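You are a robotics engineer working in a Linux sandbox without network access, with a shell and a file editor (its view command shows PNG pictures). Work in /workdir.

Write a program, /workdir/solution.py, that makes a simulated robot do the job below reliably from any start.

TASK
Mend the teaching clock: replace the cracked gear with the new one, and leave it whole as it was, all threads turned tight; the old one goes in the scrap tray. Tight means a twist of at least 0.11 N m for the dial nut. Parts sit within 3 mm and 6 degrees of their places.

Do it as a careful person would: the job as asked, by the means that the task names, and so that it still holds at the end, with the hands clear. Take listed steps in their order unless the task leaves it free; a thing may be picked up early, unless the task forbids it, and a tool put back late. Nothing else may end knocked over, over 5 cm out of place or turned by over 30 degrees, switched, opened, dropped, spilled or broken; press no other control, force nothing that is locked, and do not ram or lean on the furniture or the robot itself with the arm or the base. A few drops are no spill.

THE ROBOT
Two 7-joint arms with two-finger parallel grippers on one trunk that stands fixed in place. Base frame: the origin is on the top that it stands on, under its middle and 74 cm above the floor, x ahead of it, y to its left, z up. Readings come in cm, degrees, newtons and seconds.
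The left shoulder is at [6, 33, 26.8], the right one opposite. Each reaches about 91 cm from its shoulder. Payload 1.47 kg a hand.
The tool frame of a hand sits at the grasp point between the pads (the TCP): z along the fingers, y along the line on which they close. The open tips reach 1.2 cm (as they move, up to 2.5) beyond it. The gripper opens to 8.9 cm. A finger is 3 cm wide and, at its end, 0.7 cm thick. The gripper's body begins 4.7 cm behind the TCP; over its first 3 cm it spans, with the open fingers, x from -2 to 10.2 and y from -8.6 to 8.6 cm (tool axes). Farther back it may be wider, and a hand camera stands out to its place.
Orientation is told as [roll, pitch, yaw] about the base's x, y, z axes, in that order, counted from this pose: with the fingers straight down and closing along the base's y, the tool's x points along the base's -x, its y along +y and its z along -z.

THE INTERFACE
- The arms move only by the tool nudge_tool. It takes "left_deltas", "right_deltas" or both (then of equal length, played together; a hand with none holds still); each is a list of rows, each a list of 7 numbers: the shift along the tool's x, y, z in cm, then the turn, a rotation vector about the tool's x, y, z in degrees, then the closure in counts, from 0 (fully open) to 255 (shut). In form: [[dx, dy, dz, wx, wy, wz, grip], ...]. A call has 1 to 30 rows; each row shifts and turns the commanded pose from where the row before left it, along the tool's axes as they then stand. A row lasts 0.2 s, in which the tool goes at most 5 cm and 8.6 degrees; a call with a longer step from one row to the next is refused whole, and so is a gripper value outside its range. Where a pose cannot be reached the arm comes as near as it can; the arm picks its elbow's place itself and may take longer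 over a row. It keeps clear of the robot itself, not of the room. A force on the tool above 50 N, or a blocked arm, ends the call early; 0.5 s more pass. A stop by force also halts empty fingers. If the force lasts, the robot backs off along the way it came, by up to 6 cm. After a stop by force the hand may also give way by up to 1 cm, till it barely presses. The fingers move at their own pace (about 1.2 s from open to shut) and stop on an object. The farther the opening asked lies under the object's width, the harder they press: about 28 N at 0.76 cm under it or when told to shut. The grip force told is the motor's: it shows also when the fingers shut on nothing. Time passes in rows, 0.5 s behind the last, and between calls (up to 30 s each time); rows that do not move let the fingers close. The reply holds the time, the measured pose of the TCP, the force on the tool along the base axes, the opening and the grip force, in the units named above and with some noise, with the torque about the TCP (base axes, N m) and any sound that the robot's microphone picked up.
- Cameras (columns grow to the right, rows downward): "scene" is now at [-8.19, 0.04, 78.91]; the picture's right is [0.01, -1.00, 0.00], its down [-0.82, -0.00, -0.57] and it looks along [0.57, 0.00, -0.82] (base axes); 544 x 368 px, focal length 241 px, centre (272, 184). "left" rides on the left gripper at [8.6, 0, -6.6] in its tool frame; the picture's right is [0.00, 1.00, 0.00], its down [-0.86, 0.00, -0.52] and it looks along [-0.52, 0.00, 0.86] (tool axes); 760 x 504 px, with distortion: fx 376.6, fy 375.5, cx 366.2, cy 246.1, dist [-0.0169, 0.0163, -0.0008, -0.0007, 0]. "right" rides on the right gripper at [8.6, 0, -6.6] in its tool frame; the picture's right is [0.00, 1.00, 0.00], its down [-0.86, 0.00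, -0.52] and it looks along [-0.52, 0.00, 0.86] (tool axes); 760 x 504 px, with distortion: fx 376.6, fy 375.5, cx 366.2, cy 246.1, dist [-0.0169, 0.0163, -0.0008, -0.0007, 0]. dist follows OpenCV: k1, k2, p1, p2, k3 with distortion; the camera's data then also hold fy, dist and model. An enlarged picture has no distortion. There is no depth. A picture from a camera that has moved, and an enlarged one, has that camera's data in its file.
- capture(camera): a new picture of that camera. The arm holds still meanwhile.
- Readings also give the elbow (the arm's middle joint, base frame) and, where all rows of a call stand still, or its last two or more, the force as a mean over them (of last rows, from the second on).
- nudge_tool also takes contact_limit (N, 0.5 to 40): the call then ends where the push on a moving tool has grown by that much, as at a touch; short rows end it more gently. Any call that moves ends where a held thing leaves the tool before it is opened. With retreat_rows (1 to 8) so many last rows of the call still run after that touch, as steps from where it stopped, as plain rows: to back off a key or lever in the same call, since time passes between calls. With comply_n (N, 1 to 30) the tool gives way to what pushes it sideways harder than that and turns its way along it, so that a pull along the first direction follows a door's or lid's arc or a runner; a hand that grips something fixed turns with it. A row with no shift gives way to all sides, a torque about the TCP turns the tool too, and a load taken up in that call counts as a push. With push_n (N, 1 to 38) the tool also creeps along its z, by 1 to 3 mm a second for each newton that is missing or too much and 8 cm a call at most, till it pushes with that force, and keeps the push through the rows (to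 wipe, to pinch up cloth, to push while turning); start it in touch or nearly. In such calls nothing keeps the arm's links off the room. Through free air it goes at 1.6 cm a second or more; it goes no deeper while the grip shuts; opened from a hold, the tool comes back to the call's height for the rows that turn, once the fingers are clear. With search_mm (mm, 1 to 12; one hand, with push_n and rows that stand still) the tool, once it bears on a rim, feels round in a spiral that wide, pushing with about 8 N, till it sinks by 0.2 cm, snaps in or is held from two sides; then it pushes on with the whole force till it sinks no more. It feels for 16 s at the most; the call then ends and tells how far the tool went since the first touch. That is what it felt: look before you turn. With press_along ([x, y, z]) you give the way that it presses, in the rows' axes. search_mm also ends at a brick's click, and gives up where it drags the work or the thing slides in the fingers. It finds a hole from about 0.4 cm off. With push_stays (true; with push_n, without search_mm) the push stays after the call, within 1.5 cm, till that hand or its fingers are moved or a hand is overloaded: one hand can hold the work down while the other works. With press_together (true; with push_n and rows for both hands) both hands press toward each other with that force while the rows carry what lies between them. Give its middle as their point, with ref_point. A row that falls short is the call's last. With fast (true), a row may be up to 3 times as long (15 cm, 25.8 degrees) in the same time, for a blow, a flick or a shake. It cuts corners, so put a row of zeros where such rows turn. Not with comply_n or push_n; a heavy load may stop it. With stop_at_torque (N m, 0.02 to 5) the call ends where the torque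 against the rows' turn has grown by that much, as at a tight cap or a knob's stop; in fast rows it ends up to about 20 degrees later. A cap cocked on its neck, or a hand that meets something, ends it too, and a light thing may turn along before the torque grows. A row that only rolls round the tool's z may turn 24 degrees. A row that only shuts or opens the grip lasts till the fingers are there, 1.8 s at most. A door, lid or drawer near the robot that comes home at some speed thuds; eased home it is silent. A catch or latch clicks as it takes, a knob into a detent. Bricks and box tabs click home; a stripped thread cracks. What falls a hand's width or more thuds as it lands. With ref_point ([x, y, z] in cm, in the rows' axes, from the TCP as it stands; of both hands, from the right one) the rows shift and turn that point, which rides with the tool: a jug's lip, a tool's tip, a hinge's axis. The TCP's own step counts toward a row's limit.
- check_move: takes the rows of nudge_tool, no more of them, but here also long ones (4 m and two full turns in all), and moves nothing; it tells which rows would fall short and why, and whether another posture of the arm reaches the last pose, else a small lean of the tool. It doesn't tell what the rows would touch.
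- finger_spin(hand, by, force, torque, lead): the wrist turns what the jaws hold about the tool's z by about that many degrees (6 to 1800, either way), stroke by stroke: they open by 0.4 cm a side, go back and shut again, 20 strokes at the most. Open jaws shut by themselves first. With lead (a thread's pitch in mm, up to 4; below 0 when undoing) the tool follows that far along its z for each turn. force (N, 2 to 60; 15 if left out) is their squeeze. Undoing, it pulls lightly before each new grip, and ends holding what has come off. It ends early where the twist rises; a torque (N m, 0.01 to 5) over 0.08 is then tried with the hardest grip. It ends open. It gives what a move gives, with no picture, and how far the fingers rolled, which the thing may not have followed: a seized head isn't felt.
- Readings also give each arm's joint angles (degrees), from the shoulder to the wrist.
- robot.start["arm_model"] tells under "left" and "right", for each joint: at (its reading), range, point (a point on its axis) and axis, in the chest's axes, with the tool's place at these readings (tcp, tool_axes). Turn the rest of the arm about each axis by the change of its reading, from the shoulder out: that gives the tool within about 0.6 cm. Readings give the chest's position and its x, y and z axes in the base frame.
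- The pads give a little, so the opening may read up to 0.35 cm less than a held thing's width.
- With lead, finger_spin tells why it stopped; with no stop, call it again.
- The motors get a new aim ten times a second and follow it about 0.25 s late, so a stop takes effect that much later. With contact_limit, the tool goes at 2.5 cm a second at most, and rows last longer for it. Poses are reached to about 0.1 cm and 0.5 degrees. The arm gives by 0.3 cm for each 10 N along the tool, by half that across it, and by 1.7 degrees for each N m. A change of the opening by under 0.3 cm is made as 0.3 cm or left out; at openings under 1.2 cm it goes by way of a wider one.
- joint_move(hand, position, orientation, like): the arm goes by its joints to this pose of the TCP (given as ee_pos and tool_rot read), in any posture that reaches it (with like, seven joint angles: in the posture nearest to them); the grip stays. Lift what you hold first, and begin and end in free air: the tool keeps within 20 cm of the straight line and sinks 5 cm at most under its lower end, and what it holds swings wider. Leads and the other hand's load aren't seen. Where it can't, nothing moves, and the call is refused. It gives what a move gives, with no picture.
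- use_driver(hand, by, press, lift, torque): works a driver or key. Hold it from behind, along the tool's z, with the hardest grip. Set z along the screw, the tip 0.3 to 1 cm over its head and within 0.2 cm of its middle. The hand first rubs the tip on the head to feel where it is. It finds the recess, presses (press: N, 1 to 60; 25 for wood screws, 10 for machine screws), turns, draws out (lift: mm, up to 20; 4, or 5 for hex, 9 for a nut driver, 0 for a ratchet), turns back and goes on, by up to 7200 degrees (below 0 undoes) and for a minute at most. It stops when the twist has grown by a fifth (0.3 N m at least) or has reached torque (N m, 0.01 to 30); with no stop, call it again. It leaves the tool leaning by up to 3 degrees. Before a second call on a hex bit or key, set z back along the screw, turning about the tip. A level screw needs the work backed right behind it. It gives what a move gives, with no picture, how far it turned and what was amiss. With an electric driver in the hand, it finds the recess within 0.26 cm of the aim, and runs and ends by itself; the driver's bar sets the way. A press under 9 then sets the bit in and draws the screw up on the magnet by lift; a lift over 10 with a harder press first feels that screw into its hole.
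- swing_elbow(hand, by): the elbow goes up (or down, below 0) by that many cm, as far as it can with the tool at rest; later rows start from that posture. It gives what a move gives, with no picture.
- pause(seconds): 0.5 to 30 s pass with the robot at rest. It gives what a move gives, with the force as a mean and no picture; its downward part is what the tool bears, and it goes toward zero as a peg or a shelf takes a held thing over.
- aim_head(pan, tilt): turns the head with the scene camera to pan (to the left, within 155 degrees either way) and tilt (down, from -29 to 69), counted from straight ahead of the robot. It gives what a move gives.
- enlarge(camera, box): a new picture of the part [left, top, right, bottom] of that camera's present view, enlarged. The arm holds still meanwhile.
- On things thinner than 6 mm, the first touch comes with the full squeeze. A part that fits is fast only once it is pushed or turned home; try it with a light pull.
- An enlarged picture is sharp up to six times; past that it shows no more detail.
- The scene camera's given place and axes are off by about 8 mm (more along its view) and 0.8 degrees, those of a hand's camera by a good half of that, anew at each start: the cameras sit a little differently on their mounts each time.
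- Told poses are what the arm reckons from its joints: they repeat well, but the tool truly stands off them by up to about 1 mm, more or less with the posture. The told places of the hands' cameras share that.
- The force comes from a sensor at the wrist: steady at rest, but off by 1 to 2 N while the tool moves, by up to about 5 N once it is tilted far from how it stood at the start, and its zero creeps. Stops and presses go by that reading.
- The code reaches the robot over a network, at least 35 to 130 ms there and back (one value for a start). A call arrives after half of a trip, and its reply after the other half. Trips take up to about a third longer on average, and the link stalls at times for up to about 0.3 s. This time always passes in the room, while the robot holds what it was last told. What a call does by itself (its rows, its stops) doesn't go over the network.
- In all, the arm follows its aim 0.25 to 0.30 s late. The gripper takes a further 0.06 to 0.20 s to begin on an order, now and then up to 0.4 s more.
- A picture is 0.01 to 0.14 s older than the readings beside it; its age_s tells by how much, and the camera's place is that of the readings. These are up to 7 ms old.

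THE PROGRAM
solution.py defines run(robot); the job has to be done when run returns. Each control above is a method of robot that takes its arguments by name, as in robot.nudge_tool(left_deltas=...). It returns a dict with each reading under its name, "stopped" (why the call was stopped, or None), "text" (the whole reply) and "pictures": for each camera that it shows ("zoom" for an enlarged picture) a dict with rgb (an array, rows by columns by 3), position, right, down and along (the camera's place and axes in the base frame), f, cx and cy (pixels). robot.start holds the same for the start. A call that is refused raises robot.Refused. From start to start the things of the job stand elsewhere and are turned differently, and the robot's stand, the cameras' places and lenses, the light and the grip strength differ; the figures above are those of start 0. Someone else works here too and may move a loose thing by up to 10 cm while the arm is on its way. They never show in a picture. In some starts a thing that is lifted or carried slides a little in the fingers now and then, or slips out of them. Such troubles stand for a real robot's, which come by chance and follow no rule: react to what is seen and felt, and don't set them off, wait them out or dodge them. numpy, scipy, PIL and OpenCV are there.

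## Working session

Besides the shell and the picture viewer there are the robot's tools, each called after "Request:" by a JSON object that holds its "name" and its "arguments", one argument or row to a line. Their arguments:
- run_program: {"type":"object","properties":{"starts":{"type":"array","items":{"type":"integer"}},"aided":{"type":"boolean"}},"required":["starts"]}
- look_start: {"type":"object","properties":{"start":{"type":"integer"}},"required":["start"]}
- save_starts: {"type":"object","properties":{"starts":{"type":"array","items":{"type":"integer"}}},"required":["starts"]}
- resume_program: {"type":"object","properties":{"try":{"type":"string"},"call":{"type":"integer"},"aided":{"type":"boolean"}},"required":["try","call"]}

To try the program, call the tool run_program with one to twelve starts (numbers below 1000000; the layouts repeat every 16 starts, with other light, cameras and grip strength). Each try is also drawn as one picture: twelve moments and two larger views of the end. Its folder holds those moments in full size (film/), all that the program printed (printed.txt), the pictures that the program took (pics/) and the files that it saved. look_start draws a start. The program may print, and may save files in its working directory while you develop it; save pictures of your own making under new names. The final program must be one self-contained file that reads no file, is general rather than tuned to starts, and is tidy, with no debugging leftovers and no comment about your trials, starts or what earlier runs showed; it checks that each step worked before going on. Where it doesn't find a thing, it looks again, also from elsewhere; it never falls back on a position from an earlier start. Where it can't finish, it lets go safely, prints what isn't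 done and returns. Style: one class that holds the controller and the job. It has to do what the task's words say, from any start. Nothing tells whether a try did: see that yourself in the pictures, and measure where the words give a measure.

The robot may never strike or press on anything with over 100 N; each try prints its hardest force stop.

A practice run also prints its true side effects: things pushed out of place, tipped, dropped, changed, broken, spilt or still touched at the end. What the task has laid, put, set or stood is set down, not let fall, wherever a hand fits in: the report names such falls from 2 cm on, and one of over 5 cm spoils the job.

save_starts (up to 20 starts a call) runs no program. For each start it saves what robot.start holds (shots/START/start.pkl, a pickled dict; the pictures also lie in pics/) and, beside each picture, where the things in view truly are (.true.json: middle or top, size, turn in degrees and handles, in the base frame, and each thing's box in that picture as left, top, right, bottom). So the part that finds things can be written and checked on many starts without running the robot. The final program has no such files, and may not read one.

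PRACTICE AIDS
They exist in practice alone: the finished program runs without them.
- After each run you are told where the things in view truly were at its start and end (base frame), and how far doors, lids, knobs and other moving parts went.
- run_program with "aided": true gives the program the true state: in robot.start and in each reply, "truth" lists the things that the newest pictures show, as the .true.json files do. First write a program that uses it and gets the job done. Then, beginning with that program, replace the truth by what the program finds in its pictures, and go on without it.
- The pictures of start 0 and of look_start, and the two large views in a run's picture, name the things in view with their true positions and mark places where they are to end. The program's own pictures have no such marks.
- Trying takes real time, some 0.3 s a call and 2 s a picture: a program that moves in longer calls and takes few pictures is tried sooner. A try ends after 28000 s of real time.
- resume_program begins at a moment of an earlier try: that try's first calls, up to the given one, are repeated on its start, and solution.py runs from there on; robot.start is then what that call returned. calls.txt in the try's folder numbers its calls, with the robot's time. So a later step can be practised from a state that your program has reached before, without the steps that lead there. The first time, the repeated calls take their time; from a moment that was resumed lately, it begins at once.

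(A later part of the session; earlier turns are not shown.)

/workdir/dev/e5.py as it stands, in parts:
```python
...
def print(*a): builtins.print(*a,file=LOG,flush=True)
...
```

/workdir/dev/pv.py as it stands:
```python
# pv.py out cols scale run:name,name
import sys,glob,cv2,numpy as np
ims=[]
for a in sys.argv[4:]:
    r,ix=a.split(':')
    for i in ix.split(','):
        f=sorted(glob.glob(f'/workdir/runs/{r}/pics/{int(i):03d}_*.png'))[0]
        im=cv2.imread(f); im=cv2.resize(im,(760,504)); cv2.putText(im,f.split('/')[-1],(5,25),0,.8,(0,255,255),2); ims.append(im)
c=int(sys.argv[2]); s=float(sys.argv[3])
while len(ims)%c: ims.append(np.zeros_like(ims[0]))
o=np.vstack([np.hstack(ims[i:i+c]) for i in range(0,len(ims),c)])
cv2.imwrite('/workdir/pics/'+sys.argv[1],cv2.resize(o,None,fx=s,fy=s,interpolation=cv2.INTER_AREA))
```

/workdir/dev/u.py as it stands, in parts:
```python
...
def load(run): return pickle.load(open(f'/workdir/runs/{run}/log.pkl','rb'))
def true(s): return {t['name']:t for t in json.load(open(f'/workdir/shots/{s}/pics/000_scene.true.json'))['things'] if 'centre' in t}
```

```bash
cd /workdir && grep -n "def " solution.py | sed -n 1,200p
```

```text
92:    def __init__(self, robot):
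118:    def turn(vector):
122:    def wrap(angle):
126:    def bearing(vector):
130:    def tilt(axis):
134:    def unit(vector):
137:    def on_clock(self, x, y, z):
142:    def in_clock(self, point):
145:    def seat(self, name):
151:    def view_of(self, picture, on_hand):
161:    def camera(self, view, mount=None):
169:    def distort(view, xy):
179:    def project(self, view, points):
185:    def rays(self, view, pixels, mount=None):
191:    def on_plane(self, view, pixels, z, mount=None):
195:    def sample(self, view, points):
201:    def paint(self, mask, view, corners, value=1):
206:    def finger_tip(opening):
209:    def finger_mask(self, view):
224:    def hsv(self, view):
234:    def ring(dial, radius, angle, z):
239:    def greenness(colours):
242:    def spot_dial(self, view):
253:    def rim_pixels(self, view, dial, z, span):
269:    def tick_pixels(self, view, dial, z):
284:    def numerals_turn(self, view, dial, z):
302:    def dial_errors(self, view, marks, dial, z, mount=None):
308:    def measure_dial(self, view, dial, known_turn=True):
325:    def calibrate(self, views):
341:        def errors(s):
358:    def blind(self, view, name):
369:    def face_mask(self, view, radius):
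373:    def colour_mask(self, view, name):
385:    def solids(name):
395:    def lowest(self, name, pose):
398:    def outline_gap(self, name, pose, origin, rays):
414:    def sharpen(view, mask, edge):
429:    def silhouette(self, view, name, position):
459:    def fit(self, name, shapes, pose, spread, frame=np.eye(3), covered=False):
465:        def posed(s):
478:            def errors(s):
493:    def blobs(self, view, name):
516:    def pointed(self, name, view, pose):
527:    def look_for(self, name, view, pose, spread, covered=False):
539:    def crossing(self, views, pixels):
548:    def any_pose(self, name, sightings):
571:        def merit(result):
587:    def floor(self, point):
593:    def board_grid(step, half):
596:    def find_tray(self, views):
612:    def map_board(self, views):
627:    def call(self, control, **arguments):
633:    def reading(self, name):
636:    def tool(self):
640:    def other_hand(self):
644:    def helper(self):
652:    def shoulder(self, hand=None):
656:    def facing(self, heading):
660:    def rolled(self, position, roll):
664:    def roll_of(self, pose):
667:    def stretch(self, pose):
671:    def reaches(self, pose):
674:    def play(self, rows, **options):
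688:    def move(self, pose, step=3.0, **options):
702:    def swing_to(self, pose, like=None):
709:    def bend_back(self):
716:    def shift(self, offset, step=3.0, **options):
720:    def settle(self, pose, within):
730:    def rise(self, height=TRAVEL_Z):
735:    def retreat(self, height):
743:    def travel(self, pose):
758:    def stroke(self, angle, step=23.0, rise=0.0, **options):
763:    def aim_jaws(self, opening):
767:    def jaws(self, opening):
772:    def moment(self):
777:    def look(self):
780:    def look_closely(self, view, camera, point, radius):
790:    def see_dial(self, picture):
799:    def find_clock(self):
807:    def stand_aside(self, distance):
812:    def choose_arm(self):
827:    def survey(self):
854:    def follow_dial(self, view):
859:    def lookout(self, spot, height, roll):
871:    def search(self, name):
903:    def obstacles(self, but=None):
920:    def crowding(self, pose, opening, obstacles):
934:    def holding_pose(self, goal, hold):
939:    def above(self, goal, height=TRAVEL_Z):
944:    def grasp(self, grip, heading, lean=0, aside=0, play=1.4):
956:    def grasps(self, name, pose):
967:    def plan_grasp(self, name, pose, goal):
988:    def locate(self, name):
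998:    def approach(self, name, goal):
1031:    def shove(self, name, middle, reach, ways, length):
1057:    def tip_over(self, name):
1065:    def push_clear(self, name):
1079:    def close_on(self, name, grasp):
1094:    def let_go(self, opening=None, back=HOVER):
1100:    def lift(self):
1115:    def take(self, name, goal):
1127:    def offer(self):
1139:    def pinch(self, pose):
1148:    def take_back(self, name):
1162:    def turn_over(self):
1193:    def held_pose(self):
1197:    def check_hold(self):
1217:    def lower(self, goal):
1238:    def free_place(self, name, taken=()):
1257:    def park(self):
1272:    def reachable_turn(self, position, axes):
1278:        def cost(turn):
1284:    def scrap(self):
1300:    def inspect(self, name, view):
1312:    def check_clock(self):
1329:    def askew(self, name):
1334:    def true_up(self, name):
1345:    def line_up(self, goal):
1363:    def slide_on(self, name):
1384:    def regrip_nut(self, roll, height):
1393:    def nut_is_free(self):
1402:    def unscrew(self):
1426:    def screw_on(self):
1456:    def tighten(self):
1473:    def overlook(self, spot):
1488:    def shared_points(self, views):
1501:    def main_plane(self, points):
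1510:    def fallen_leaflet(self, views):
1538:    def panel_points(self, leaflet):
1542:    def off_board(self, points):
1546:    def leaflet_grips(self, leaflet):
1558:    def grip_leaflet(self, leaflet):
1579:    def carry_leaflet(self, pose):
1591:    def holding_place(self, leaflet):
1612:    def lift_leaflet(self, leaflet):
1627:    def clear_leaflet(self):
1644:    def retrace(self, pose, posture):
1657:    def lay_leaflet(self, position, axes):
1668:    def return_leaflet(self):
1683:    def get_ready(self):
1696:    def put_away(self, name):
1707:    def put_on(self, name):
1722:    def next_step(self):
1742:    def note_loss(self):
1752:    def note_block(self):
1758:    def withdraw(self):
1770:    def mend(self):
1791:def run(robot):
```

```bash
cd /workdir && python dev/pv.py c274.png 4 0.5 052_start274:118,119,127,129,133,136,141,149,201,205,214,216,220,223,227,448 && python dev/pv.py c280.png 4 0.5 052_start280:96,106,111,120,122,126,129,134,207,215,220,227,232,239,243,407 && python dev/pv.py c283.png 4 0.5 052_start283:190,198,203,207,214,217,225,230,233,235,238,242,246,254,258,379 && python dev/pv.py c277.png 4 0.5 052_start277:224,232,236,244,246,249,253,366 052_start285:193,201,205,209,211,214,222,358 && python dev/pv.py c281.png 3 0.6 052_start281:123,128,132,139,194,351; sed -n 1657,1792p solution.py
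```

```text
    def lay_leaflet(self, position, axes):
        """Lowers the leaflet; if its far end comes down early it has sagged in the grip, and is turned back up."""
        raising = axes[:, 1] * np.sign(axes[2, 0])
        self.move((position + UP * 6, axes), 0.5, contact_limit=6)
        hanging = self.moment()
        for height in np.arange(5.5, 1.4, -0.5):
            self.move((position + UP * height, axes))
            if np.linalg.norm(self.moment() - hanging) > 0.15:
                axes = self.turn(raising * 2) @ axes
        self.move((position, axes), 0.15, contact_limit=6)

    def return_leaflet(self):
        """Lays a leaflet that is held aside back as it lay."""
        if not self.leaflet_way:
            return
        self.stand_aside(40)
        with self.helper():
            for pose, posture in self.leaflet_way[-2:0:-1]:
                self.retrace(pose, posture)
            self.lay_leaflet(*self.leaflet_way[0][0])
            self.let_go(4, back=7)
            self.leaflet_way = []
            self.rise(32)

    # ------------------------------------------------------------------ the job

    def get_ready(self):
        """Finds the clock, frees it if it is covered, and chooses the arm that works on it."""
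        if not self.see_dial(self.state["pictures"]["scene"]):
            for self.hand in ("left", "right"):
                self.stand_aside(33)
            self.find_clock()
        if self.dial is not None:
            self.choose_arm()
        self.clear_leaflet()
        if self.dial is None:
            raise Trouble("the clock's dial is nowhere to be seen")
        self.survey()

    def put_away(self, name):
        """Takes a part off the clock, or from wherever it lies, and lays it aside."""
        if name == NUT and name in self.stack:
            self.unscrew()
        else:
            self.take(name, (self.tray, self.seat(name)[1]) if name == OLD_GEAR else self.free_place(name))
        if name == OLD_GEAR:
            self.scrap()
        else:
            self.park()

    def put_on(self, name):
        """Takes a part and mounts it; a part that will not go on as it is held is laid down again."""
        self.take(name, self.seat(name))
        if not (self.screw_on() if name == NUT else self.slide_on(name)):
            self.shift(UP * max(TRAVEL_Z - self.tool()[0][2], 0.1), 0.4, contact_limit=10)
            return self.park()
        if name not in self.stack:
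            self.stack.append(name)
        self.poses[name] = self.seat(name)
        self.let_go()
        self.check_clock()
        self.true_up(name)
        if name == NUT and self.twist < TIGHT + 0.02:
            self.misfits.add(NUT)

    def next_step(self):
        """Does what the clock needs next; tells whether there was anything to do."""
        sound = self.stack == MENDED[:len(self.stack)] and not self.misfits
        wanted = MENDED[len(self.stack)] if sound and self.stack != MENDED else None
        on_dial = {name for name, pose in self.poses.items() if np.hypot(*self.in_clock(pose[0])[:2]) < DIAL_RADIUS}
        in_the_way = sorted((self.strays | on_dial) - {wanted} - set(self.stack))
        if self.held:
            self.park()
        elif in_the_way:
            self.put_away(in_the_way[0])
        elif not sound:
            self.put_away(self.stack[-1])
        elif not self.scrapped:
            self.put_away(OLD_GEAR)
        elif wanted:
            self.put_on(wanted)
        else:
            return False
        return True

    def note_loss(self):
        """Opens the empty fingers and marks the part that got away."""
        name, self.held = self.held, None
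        if name:
            self.poses[name] = self.tool()[0], self.poses[name][1]
            self.strays.add(name)
            self.misfits.discard(name)
            self.stack = [other for other in self.stack if other != name]
        self.jaws(max(4.0, self.reading("opening") + 1.3))

    def note_block(self):
        """Backs out; after a block at a far reach the wrist keeps closer to the shoulder."""
        if self.stretch(self.tool()) > 58:
            self.span = min(self.span, self.stretch(self.tool()) - 4)
        self.retreat(TRAVEL_Z)

    def withdraw(self):
        """Lays down whatever is still held and takes the hand clear."""
        for step in (lambda: self.held and self.park(), lambda: self.let_go(4.5), lambda: self.retreat(28),
                     self.return_leaflet):
            try:
                step()
            except (Trouble, self.robot.Refused) as trouble:
                print(f"While clearing up: {trouble}.")
                self.held = None
        if self.leaflet_way:
            print("The leaflet is not back in its place.")

    def mend(self):
        try:
            self.get_ready()
            for _ in range(30):
                try:
                    if not self.next_step():
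                        print(f"The clock is mended; the nut took {self.twist:.2f} N m.")
                        break
                except Slipped:
                    self.note_loss()
                except Blocked:
                    self.note_block()
            else:
                raise Trouble("too many steps went wrong")
        except (Trouble, self.robot.Refused) as trouble:
            missing = [name for name in MENDED if name not in self.stack or name in self.misfits]
            print(f"Not finished: {trouble}. Not mounted rightly: {', '.join(missing) or 'nothing'}. "
                  f"The cracked gear is {'' if self.scrapped else 'not '}in the tray.")
        self.withdraw()


def run(robot):
    ClockMender(robot).mend()
```

View /workdir/pics/c274.png

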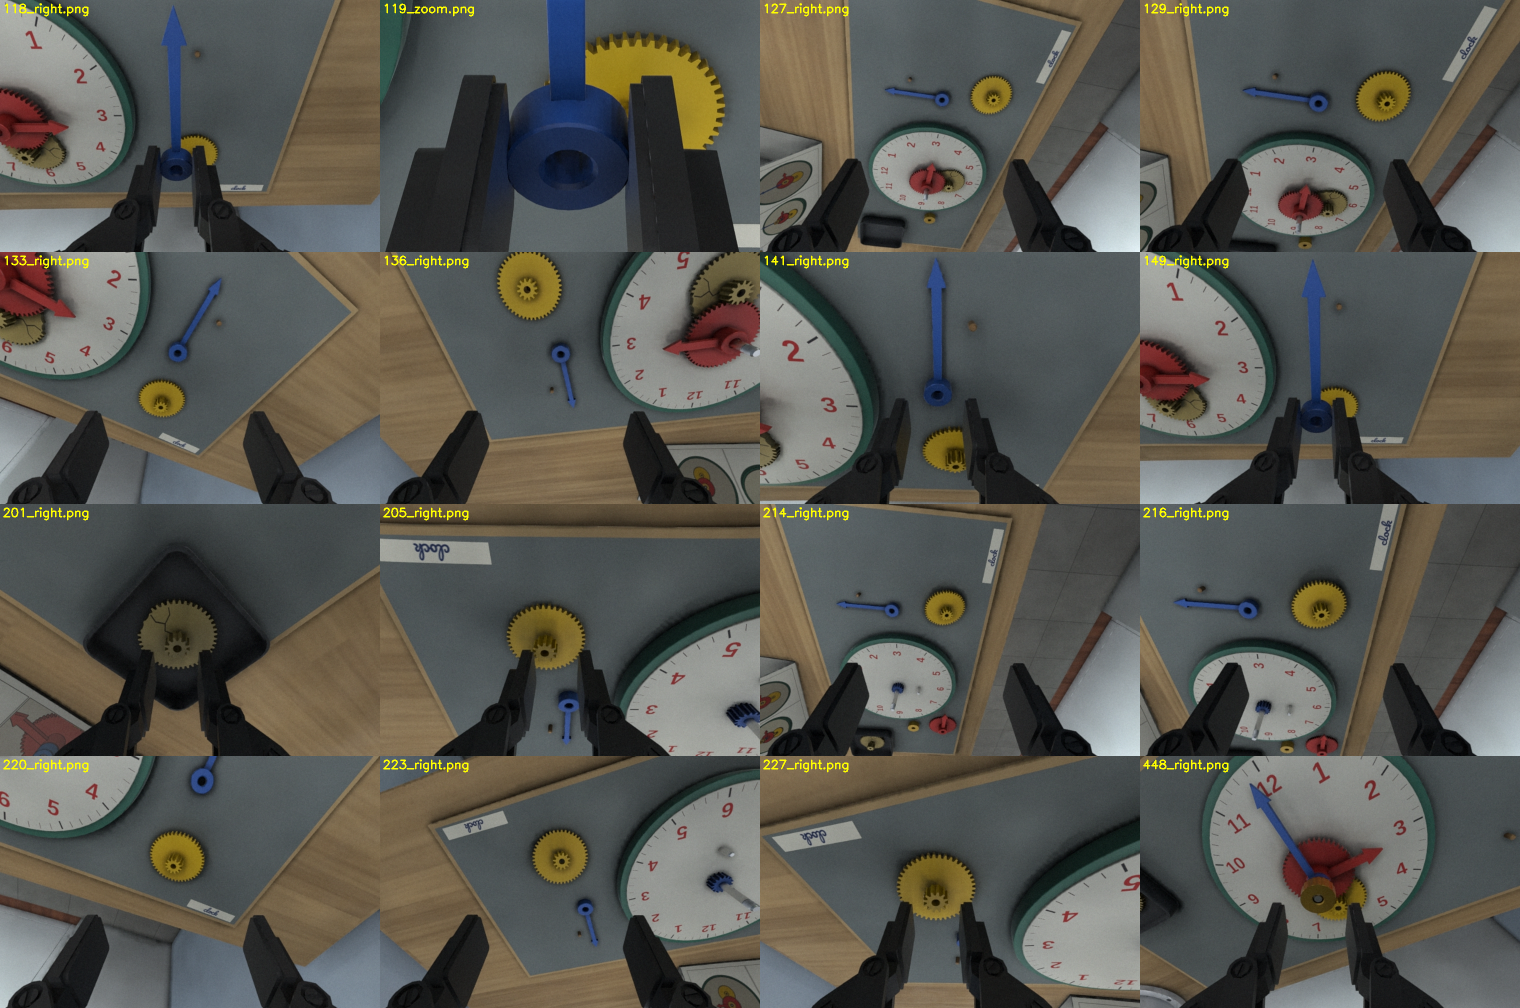

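View /workdir/pics/c280.png

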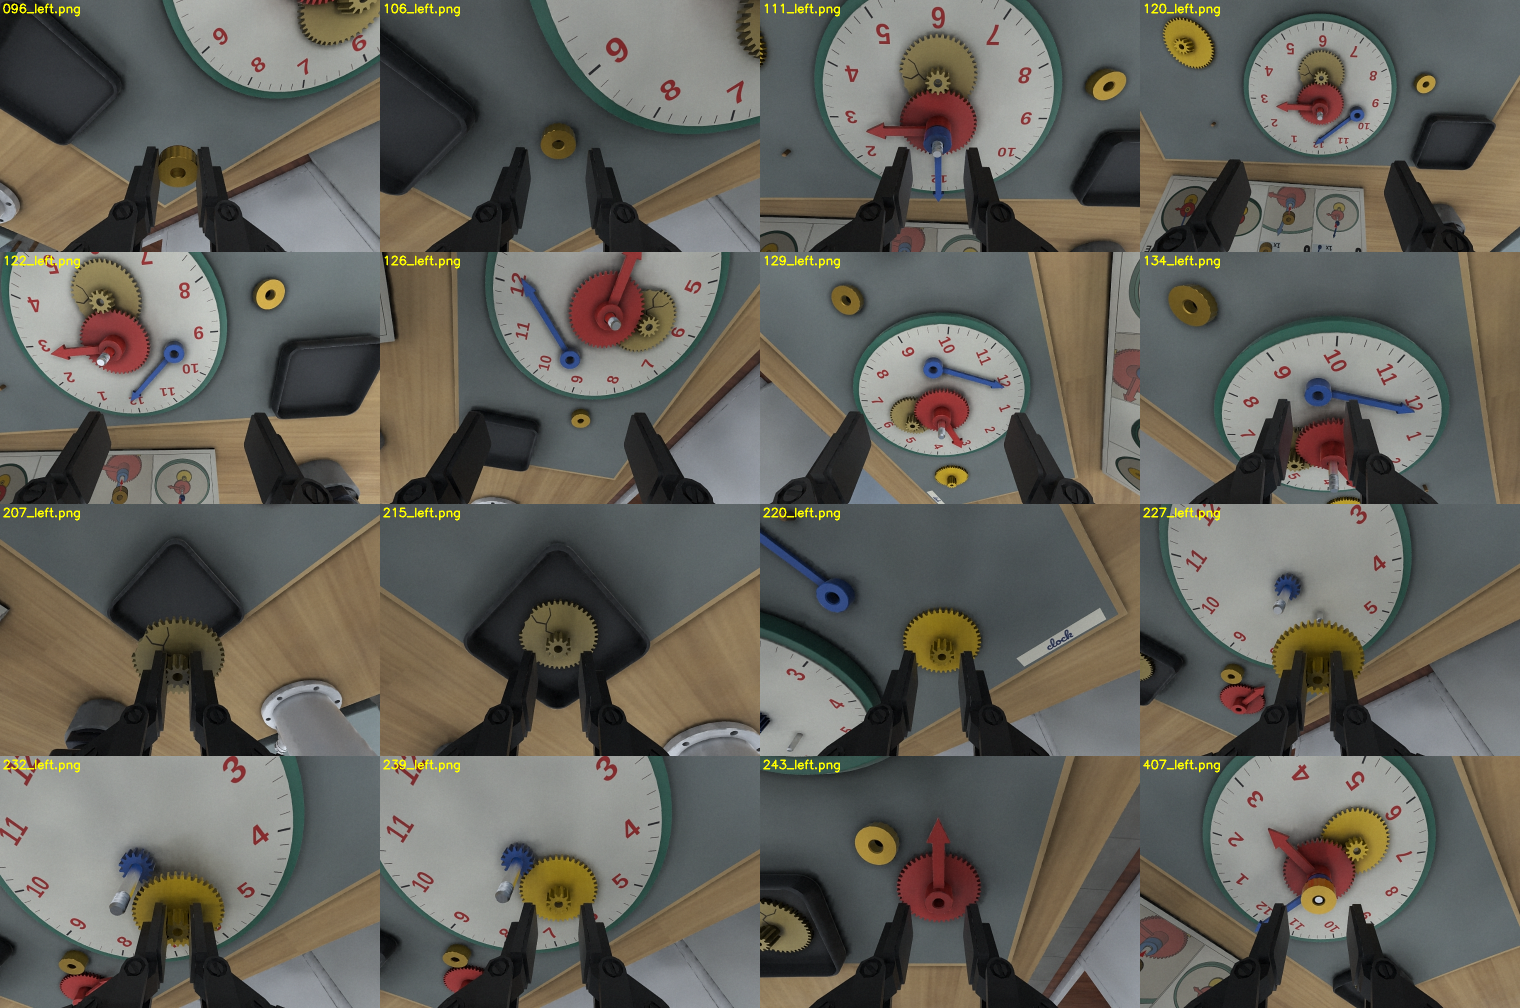

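View /workdir/pics/c283.png

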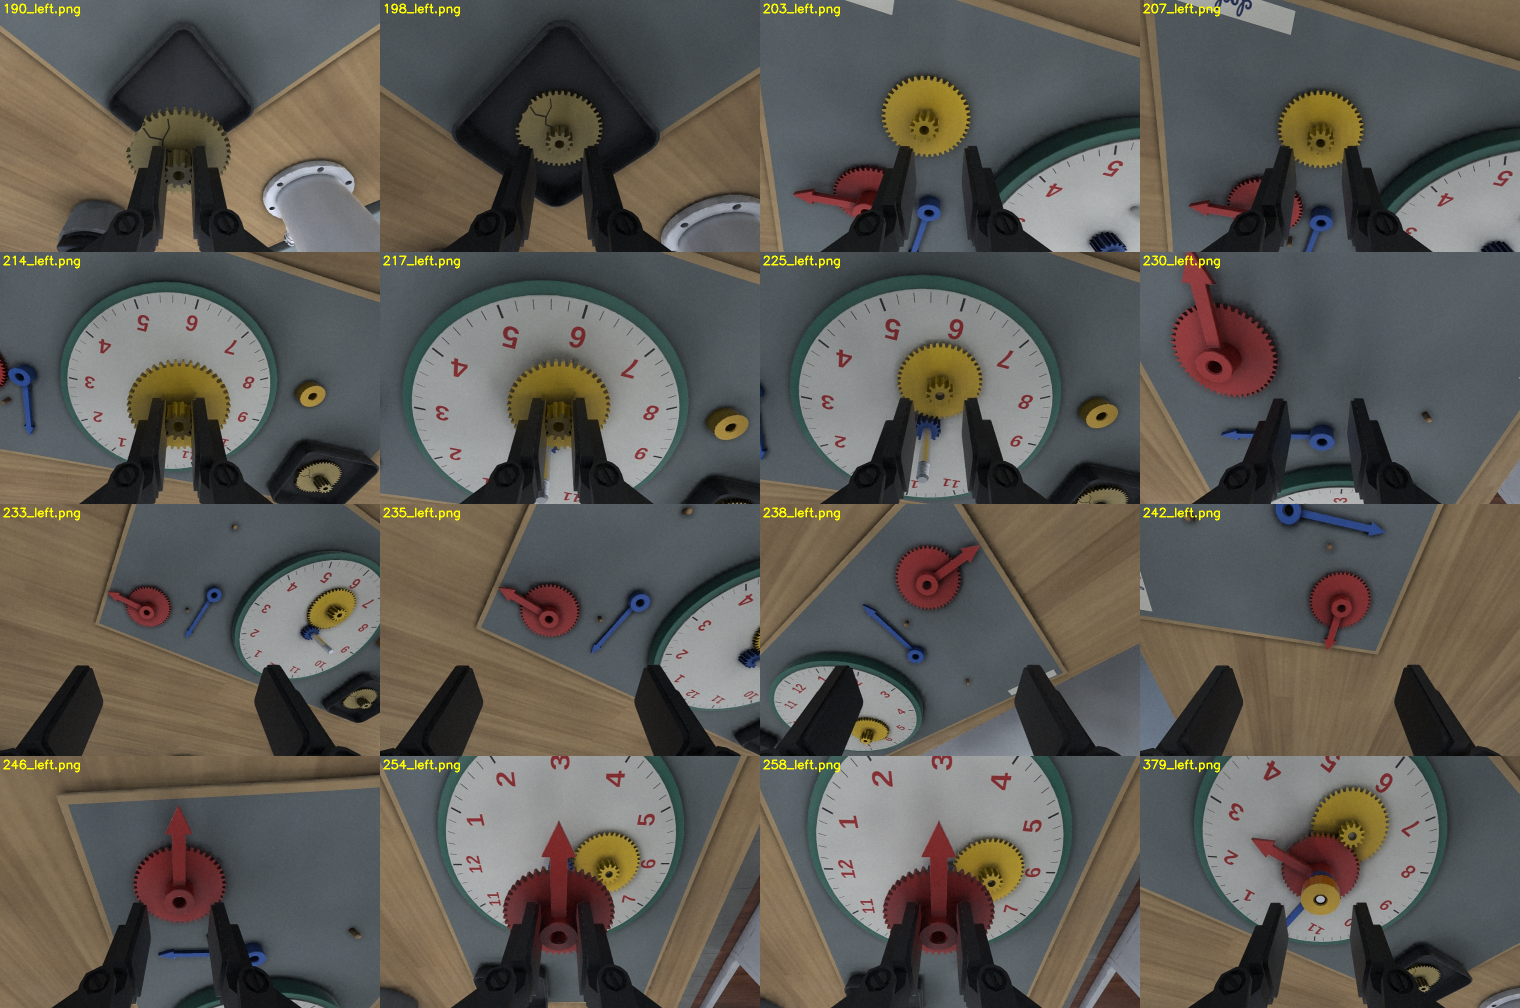

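View /workdir/pics/c277.png

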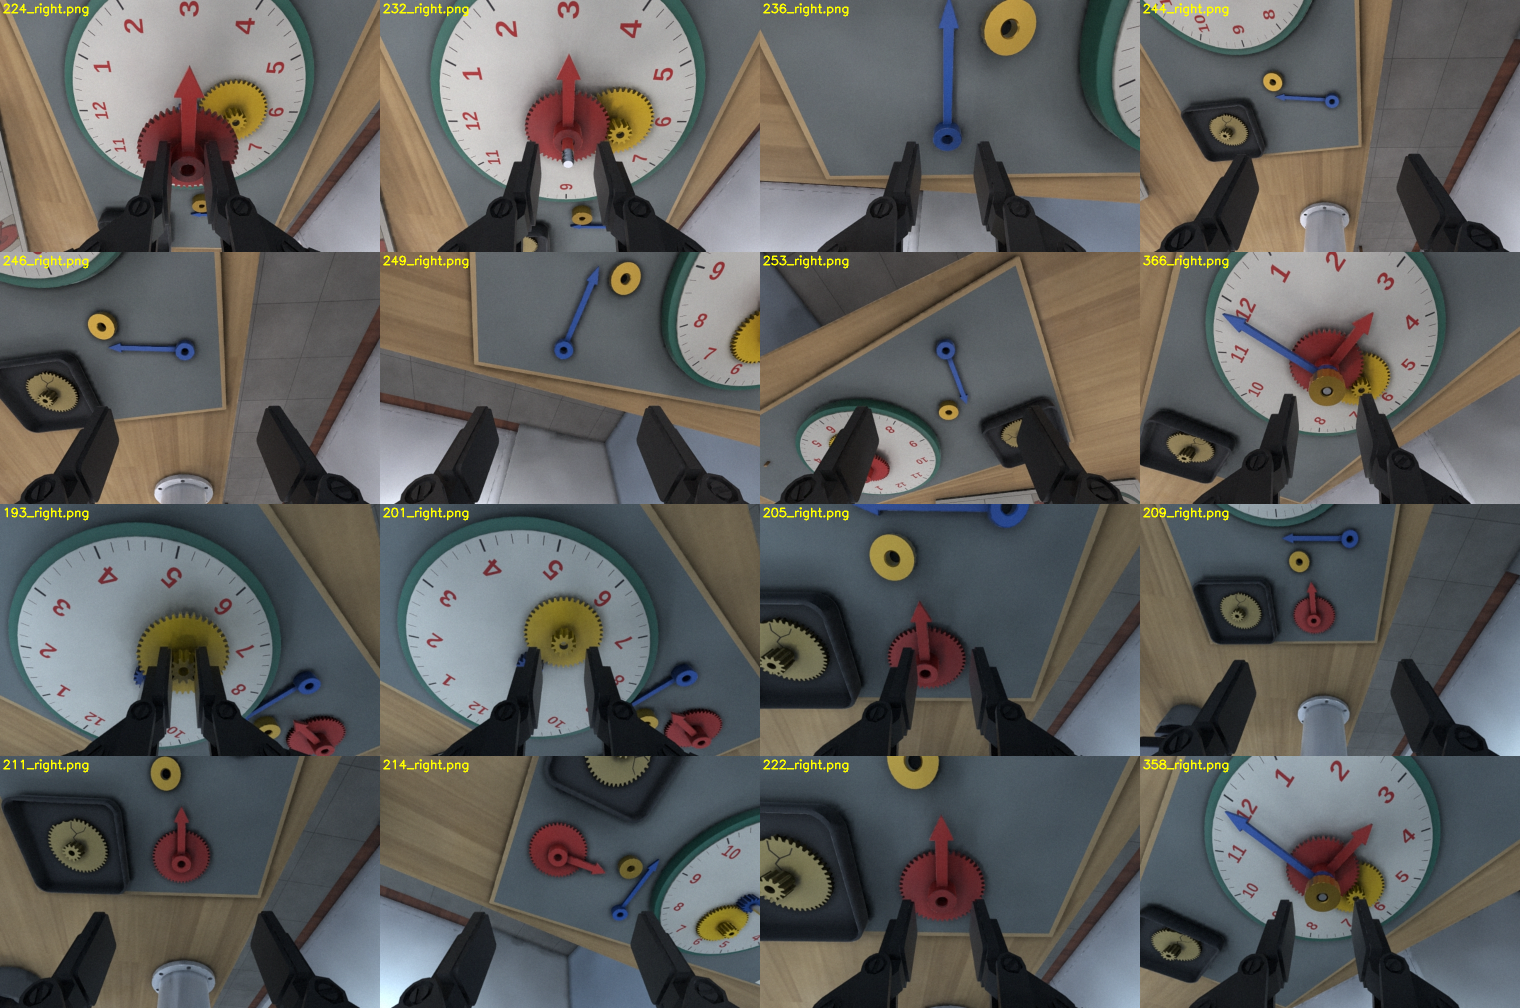

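View /workdir/pics/c281.png

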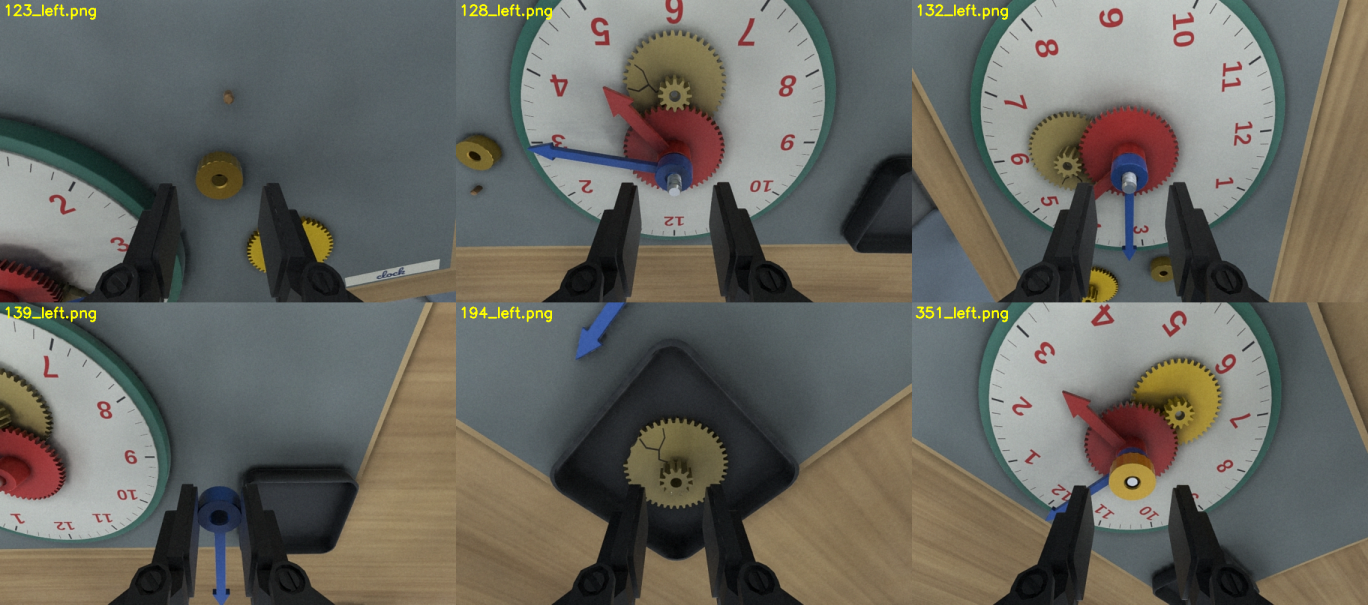

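```bash
cd /workdir && python dev/pv.py c281b.png 3 0.6 052_start281:8,37,40,42,45,47; ls shots | head -40; for s in 9 25 281 0 11; do [ -d shots/$s ] && { echo == $s; python - <<EOF
import json,glob
seen={}
for f in sorted(glob.glob('/workdir/shots/$s/**/*.true.json',recursive=True)):
    d=json.load(open(f))
    items=d if isinstance(d,list) else d.get('things',d)
    if isinstance(items,dict):
        for k,v in items.items(): seen[k]=v
    else:
        for v in items: seen[v.get('name')]=v
for k,v in seen.items(): print(k,{a:b for a,b in v.items() if a not in('box','name')} if isinstance(v,dict) else v)
EOF
}; done
```

```text
0
1
10
11
12
13
14
15
16
17
18
19
2
20
21
22
23
24
25
27
28
3
30
35
4
41
43
5
57
59
6
7
73
75
8
9
== 9
teaching clock dial {'centre': [54.3, 2.6, 4.5], 'size': [23.2, 23.2, 7.4], 'yaw': 46.0, 'tilt': 0, 'foot_top_z': [0.8, 8.3]}
hour hand {'centre': [55.8, 2.5, 4.9], 'size': [9.5, 6.7, 2.1], 'yaw': -6.0, 'tilt': 0, 'foot_top_z': [3.8, 5.9]}
minute hand {'centre': [57.5, 5.1, 6.3], 'size': [10.3, 2.2, 1.1], 'yaw': 38.0, 'tilt': 3, 'foot_top_z': [5.5, 7.2]}
dial nut {'centre': [54.3, 2.6, 7.8], 'size': [2.8, 2.8, 1.2], 'yaw': 46.0, 'tilt': 0, 'foot_top_z': [7.2, 8.4]}
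cracked gear {'centre': [57.3, -0.3, 3.9], 'size': [6.2, 6.2, 2.1], 'yaw': 46.0, 'tilt': 0, 'foot_top_z': [2.8, 4.9]}
scrap tray {'centre': [31.8, -9.0, 1.9], 'size': [11.0, 11.0, 2.2], 'yaw': 46.0, 'tilt': 0, 'foot_top_z': [0.8, 3.0]}
clock lesson board {'centre': [54.3, 2.6, 0.9], 'size': [62.0, 31.0, 1.7], 'yaw': 46.0, 'tilt': 0, 'foot_top_z': [0.0, 1.7]}
== 25
teaching clock dial {'centre': [54.3, 2.6, 4.5], 'size': [23.2, 23.2, 7.4], 'yaw': 46.0, 'tilt': 0, 'foot_top_z': [0.8, 8.3]}
hour hand {'centre': [55.8, 2.5, 4.9], 'size': [9.5, 6.7, 2.1], 'yaw': -6.0, 'tilt': 0, 'foot_top_z': [3.8, 5.9]}
minute hand {'centre': [57.5, 5.1, 6.3], 'size': [10.3, 2.2, 1.1], 'yaw': 38.0, 'tilt': 3, 'foot_top_z': [5.5, 7.2]}
dial nut {'centre': [54.3, 2.6, 7.8], 'size': [2.8, 2.8, 1.2], 'yaw': 46.0, 'tilt': 0, 'foot_top_z': [7.2, 8.4]}
cracked gear {'centre': [57.3, -0.3, 3.9], 'size': [6.2, 6.2, 2.1], 'yaw': 46.0, 'tilt': 0, 'foot_top_z': [2.8, 4.9]}
scrap tray {'centre': [31.8, -9.0, 1.9], 'size': [11.0, 11.0, 2.2], 'yaw': 46.0, 'tilt': 0, 'foot_top_z': [0.8, 3.0]}
clock lesson board {'centre': [54.3, 2.6, 0.9], 'size': [62.0, 31.0, 1.7], 'yaw': 46.0, 'tilt': 0, 'foot_top_z': [0.0, 1.7]}
== 0
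teaching clock dial {'centre': [46.6, -6.0, 4.5], 'size': [23.2, 23.2, 7.4], 'yaw': 41.0, 'tilt': 0, 'foot_top_z': [0.8, 8.3]}
new gear {'centre': [65.2, 0.8, 1.9], 'size': [6.2, 6.2, 2.1], 'yaw': 41.0, 'tilt': 0, 'foot_top_z': [0.8, 2.9]}
hour hand {'centre': [47.7, -5.1, 4.9], 'size': [9.5, 6.7, 2.1], 'yaw': 41.0, 'tilt': 0, 'foot_top_z': [3.8, 5.9]}
minute hand {'centre': [43.9, -2.9, 6.3], 'size': [10.3, 2.2, 1.1], 'yaw': 131.0, 'tilt': 3, 'foot_top_z': [5.5, 7.2]}
dial nut {'centre': [46.6, -6.0, 7.8], 'size': [2.8, 2.8, 1.2], 'yaw': 41.0, 'tilt': 0, 'foot_top_z': [7.2, 8.4]}
cracked gear {'centre': [49.3, -9.2, 3.9], 'size': [6.2, 6.2, 2.1], 'yaw': 41.0, 'tilt': 0, 'foot_top_z': [2.8, 4.9]}
scrap tray {'top': [23.2, -15.6, 1.2], 'size': [10.0, 10.0], 'yaw': 41.0}
leaflet {'centre': [21.7, 22.1, 13.3], 'size': [42.0, 19.3, 26.5], 'yaw': 51.0, 'tilt': 0, 'foot_top_z': [0.0, 26.5]}
clock lesson board {'centre': [46.6, -6.0, 0.9], 'size': [62.0, 31.0, 1.7], 'yaw': 41.0, 'tilt': 0, 'foot_top_z': [0.0, 1.7]}
== 11
teaching clock dial {'centre': [46.0, -5.5, 4.5], 'size': [23.2, 23.2, 7.4], 'yaw': 40.0, 'tilt': 0, 'foot_top_z': [0.8, 8.3]}
new gear {'centre': [64.6, 1.1, 1.9], 'size': [6.2, 6.2, 2.1], 'yaw': 40.0, 'tilt': 0, 'foot_top_z': [0.8, 2.9]}
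scrap tray {'centre': [22.4, -14.8, 1.9], 'size': [11.0, 11.0, 2.2], 'yaw': 40.0, 'tilt': 0, 'foot_top_z': [0.8, 3.0]}
leaflet {'centre': [43.8, -10.8, 10.0], 'size': [42.0, 19.3, 26.5], 'yaw': 45.0, 'tilt': 91, 'foot_top_z': [-0.5, 20.6]}
clock lesson board {'centre': [45.9, -5.5, 0.9], 'size': [62.0, 31.0, 1.7], 'yaw': 40.0, 'tilt': 0, 'foot_top_z': [0.0, 1.7]}
```

View /workdir/pics/c281b.png

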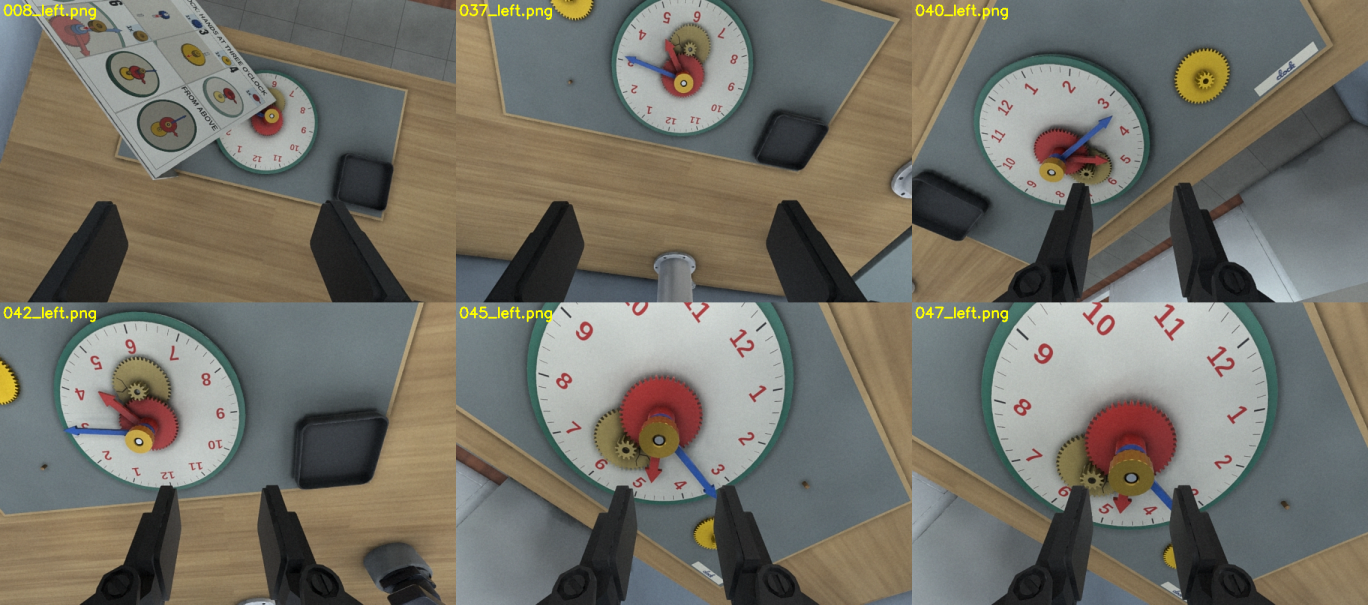

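```bash
cd /workdir && for s in 272 273 275 279 284 286; do echo "== $s: $(ls runs/052_start$s/pics/*.png | wc -l) pictures"; ls runs/052_start$s/pics/*.png | xargs -n1 basename | grep -v zoom | sed 's/_.*//' | awk '$1>60' | tr '\n' ' '; echo; done
python - <<'EOF'
import glob,cv2,numpy as np,os
rows=[]
for s in (275,284,286):
    fs=[f for f in sorted(glob.glob(f'/workdir/runs/052_start{s}/pics/*.png')) if 'zoom' not in f and int(os.path.basename(f)[:3])>60]
    ims=[]
    for f in fs:
        im=cv2.resize(cv2.imread(f),(190,126),interpolation=cv2.INTER_AREA); cv2.putText(im,f'{s}:'+os.path.basename(f)[:3],(2,12),0,.4,(0,255,255),1); ims.append(im)
    while len(ims)%9: ims.append(np.zeros_like(ims[0]))
    rows+= [np.hstack(ims[i:i+9]) for i in range(0,len(ims),9)]
cv2.imwrite('/workdir/pics/rest.png',np.vstack(rows))
EOF
md5sum solution.py runs/052_start272/solution.py
```

```text
== 272: 51 pictures
097 106 111 119 128 133 141 150 154 162 171 176 183 188 198 203 209 212 220 225 232 237 245 250 257 261 326 
== 273: 53 pictures
096 105 110 118 127 132 140 149 153 161 170 175 182 185 194 199 205 208 215 219 226 229 236 240 248 252 256 323 
== 275: 53 pictures
096 105 110 118 127 132 140 149 154 161 170 175 183 186 192 197 204 207 215 219 227 230 237 250 255 262 267 340 
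== 279: 51 pictures
096 105 110 118 127 132 140 149 153 161 170 175 184 188 197 202 210 213 223 227 234 237 244 248 256 260 326 
== 284: 59 pictures
096 106 111 119 128 133 141 149 154 162 171 175 183 187 194 198 202 204 207 210 215 222 225 237 242 249 254 265 269 277 281 348 
== 286: 53 pictures
096 105 110 119 128 132 140 149 154 163 172 177 184 187 198 203 209 214 221 226 234 237 245 255 259 267 270 335 
950092b47c4774934c43ecb2133e82d9  solution.py
950092b47c4774934c43ecb2133e82d9  runs/052_start272/solution.py
```

View /workdir/pics/rest.png

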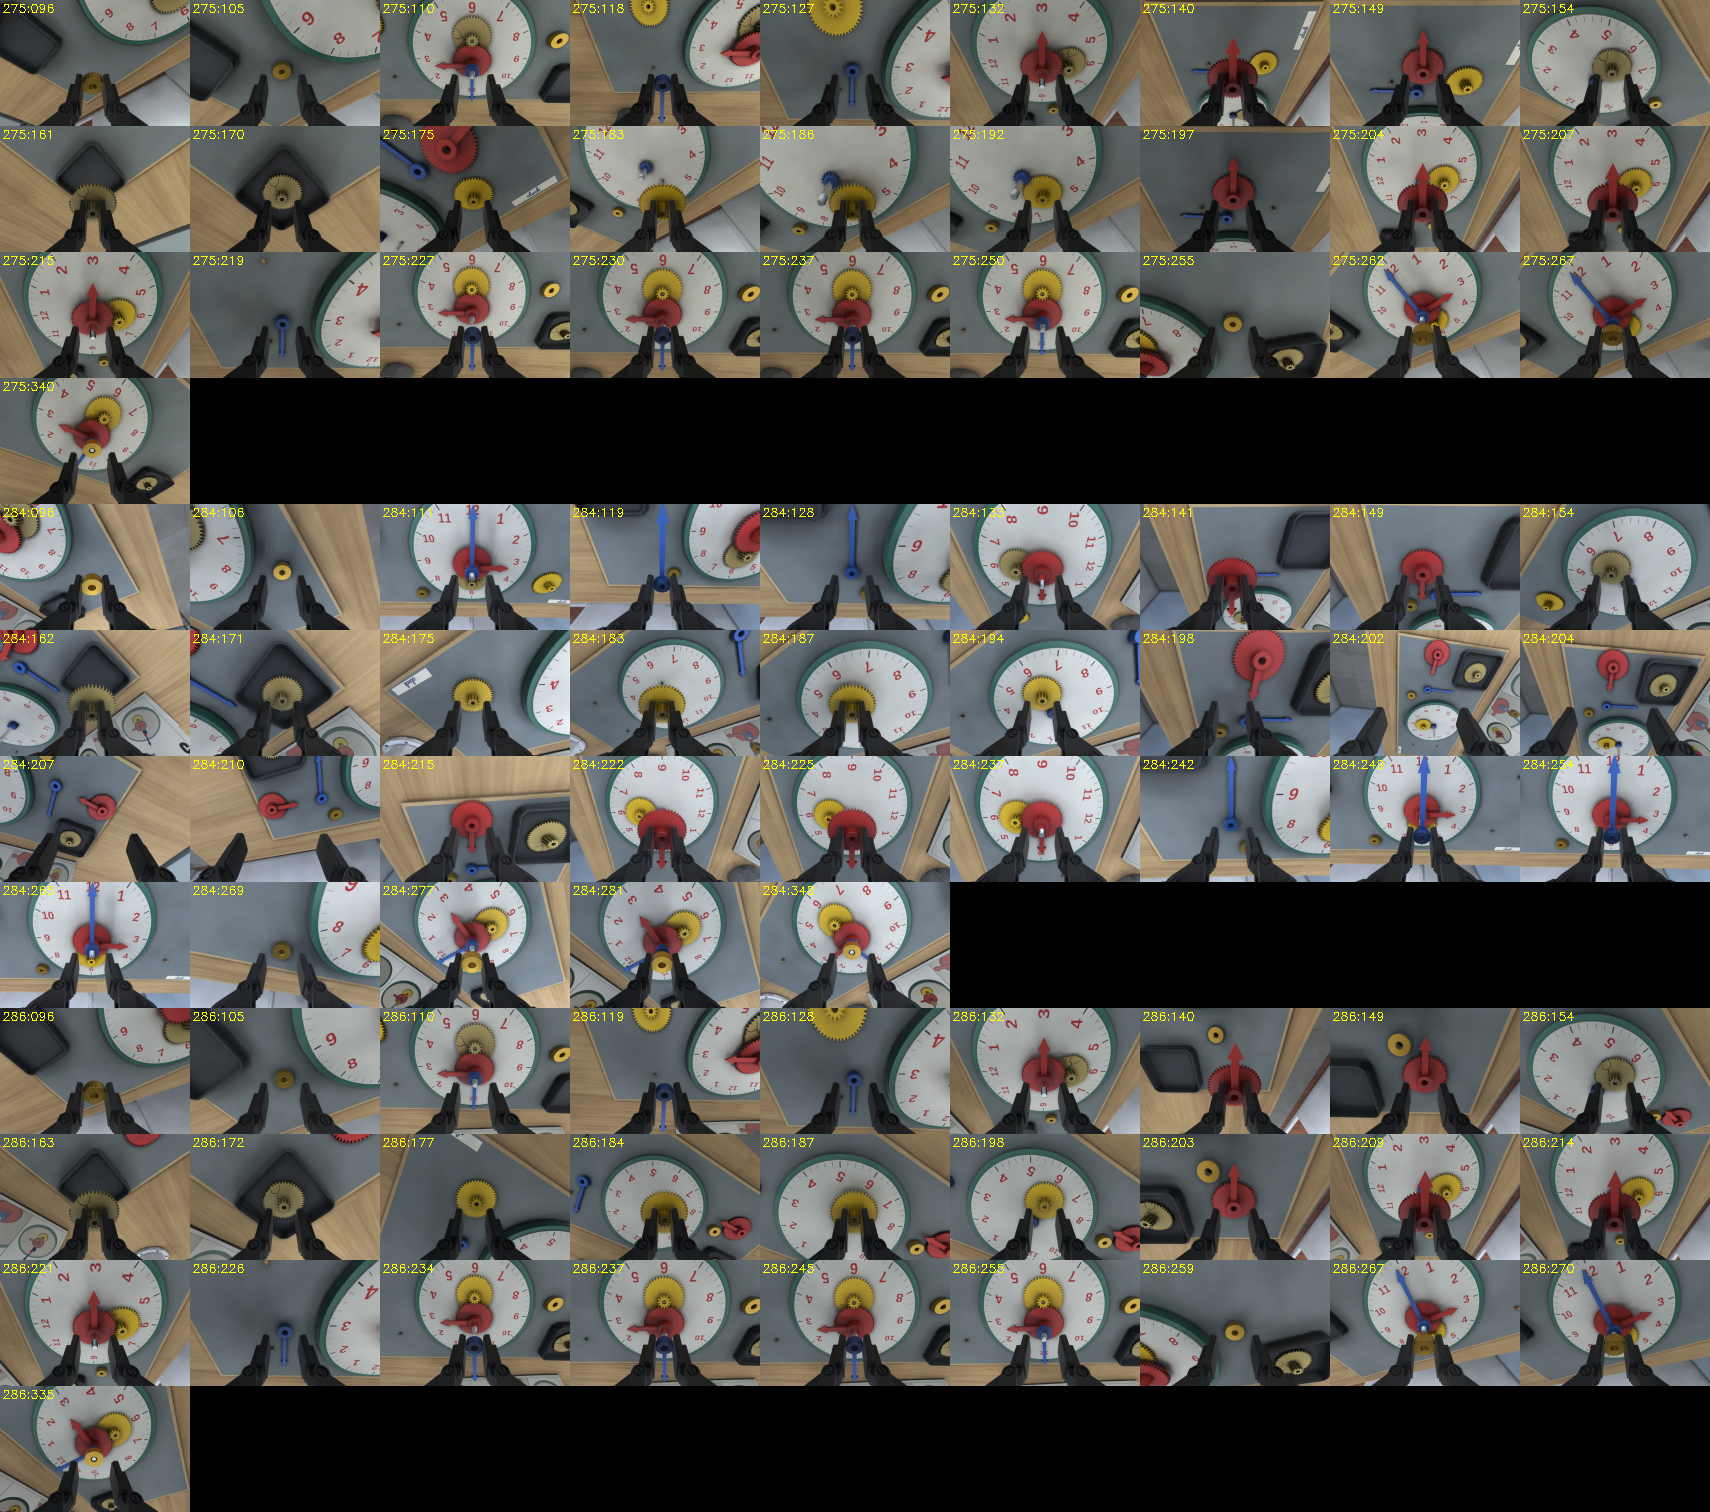

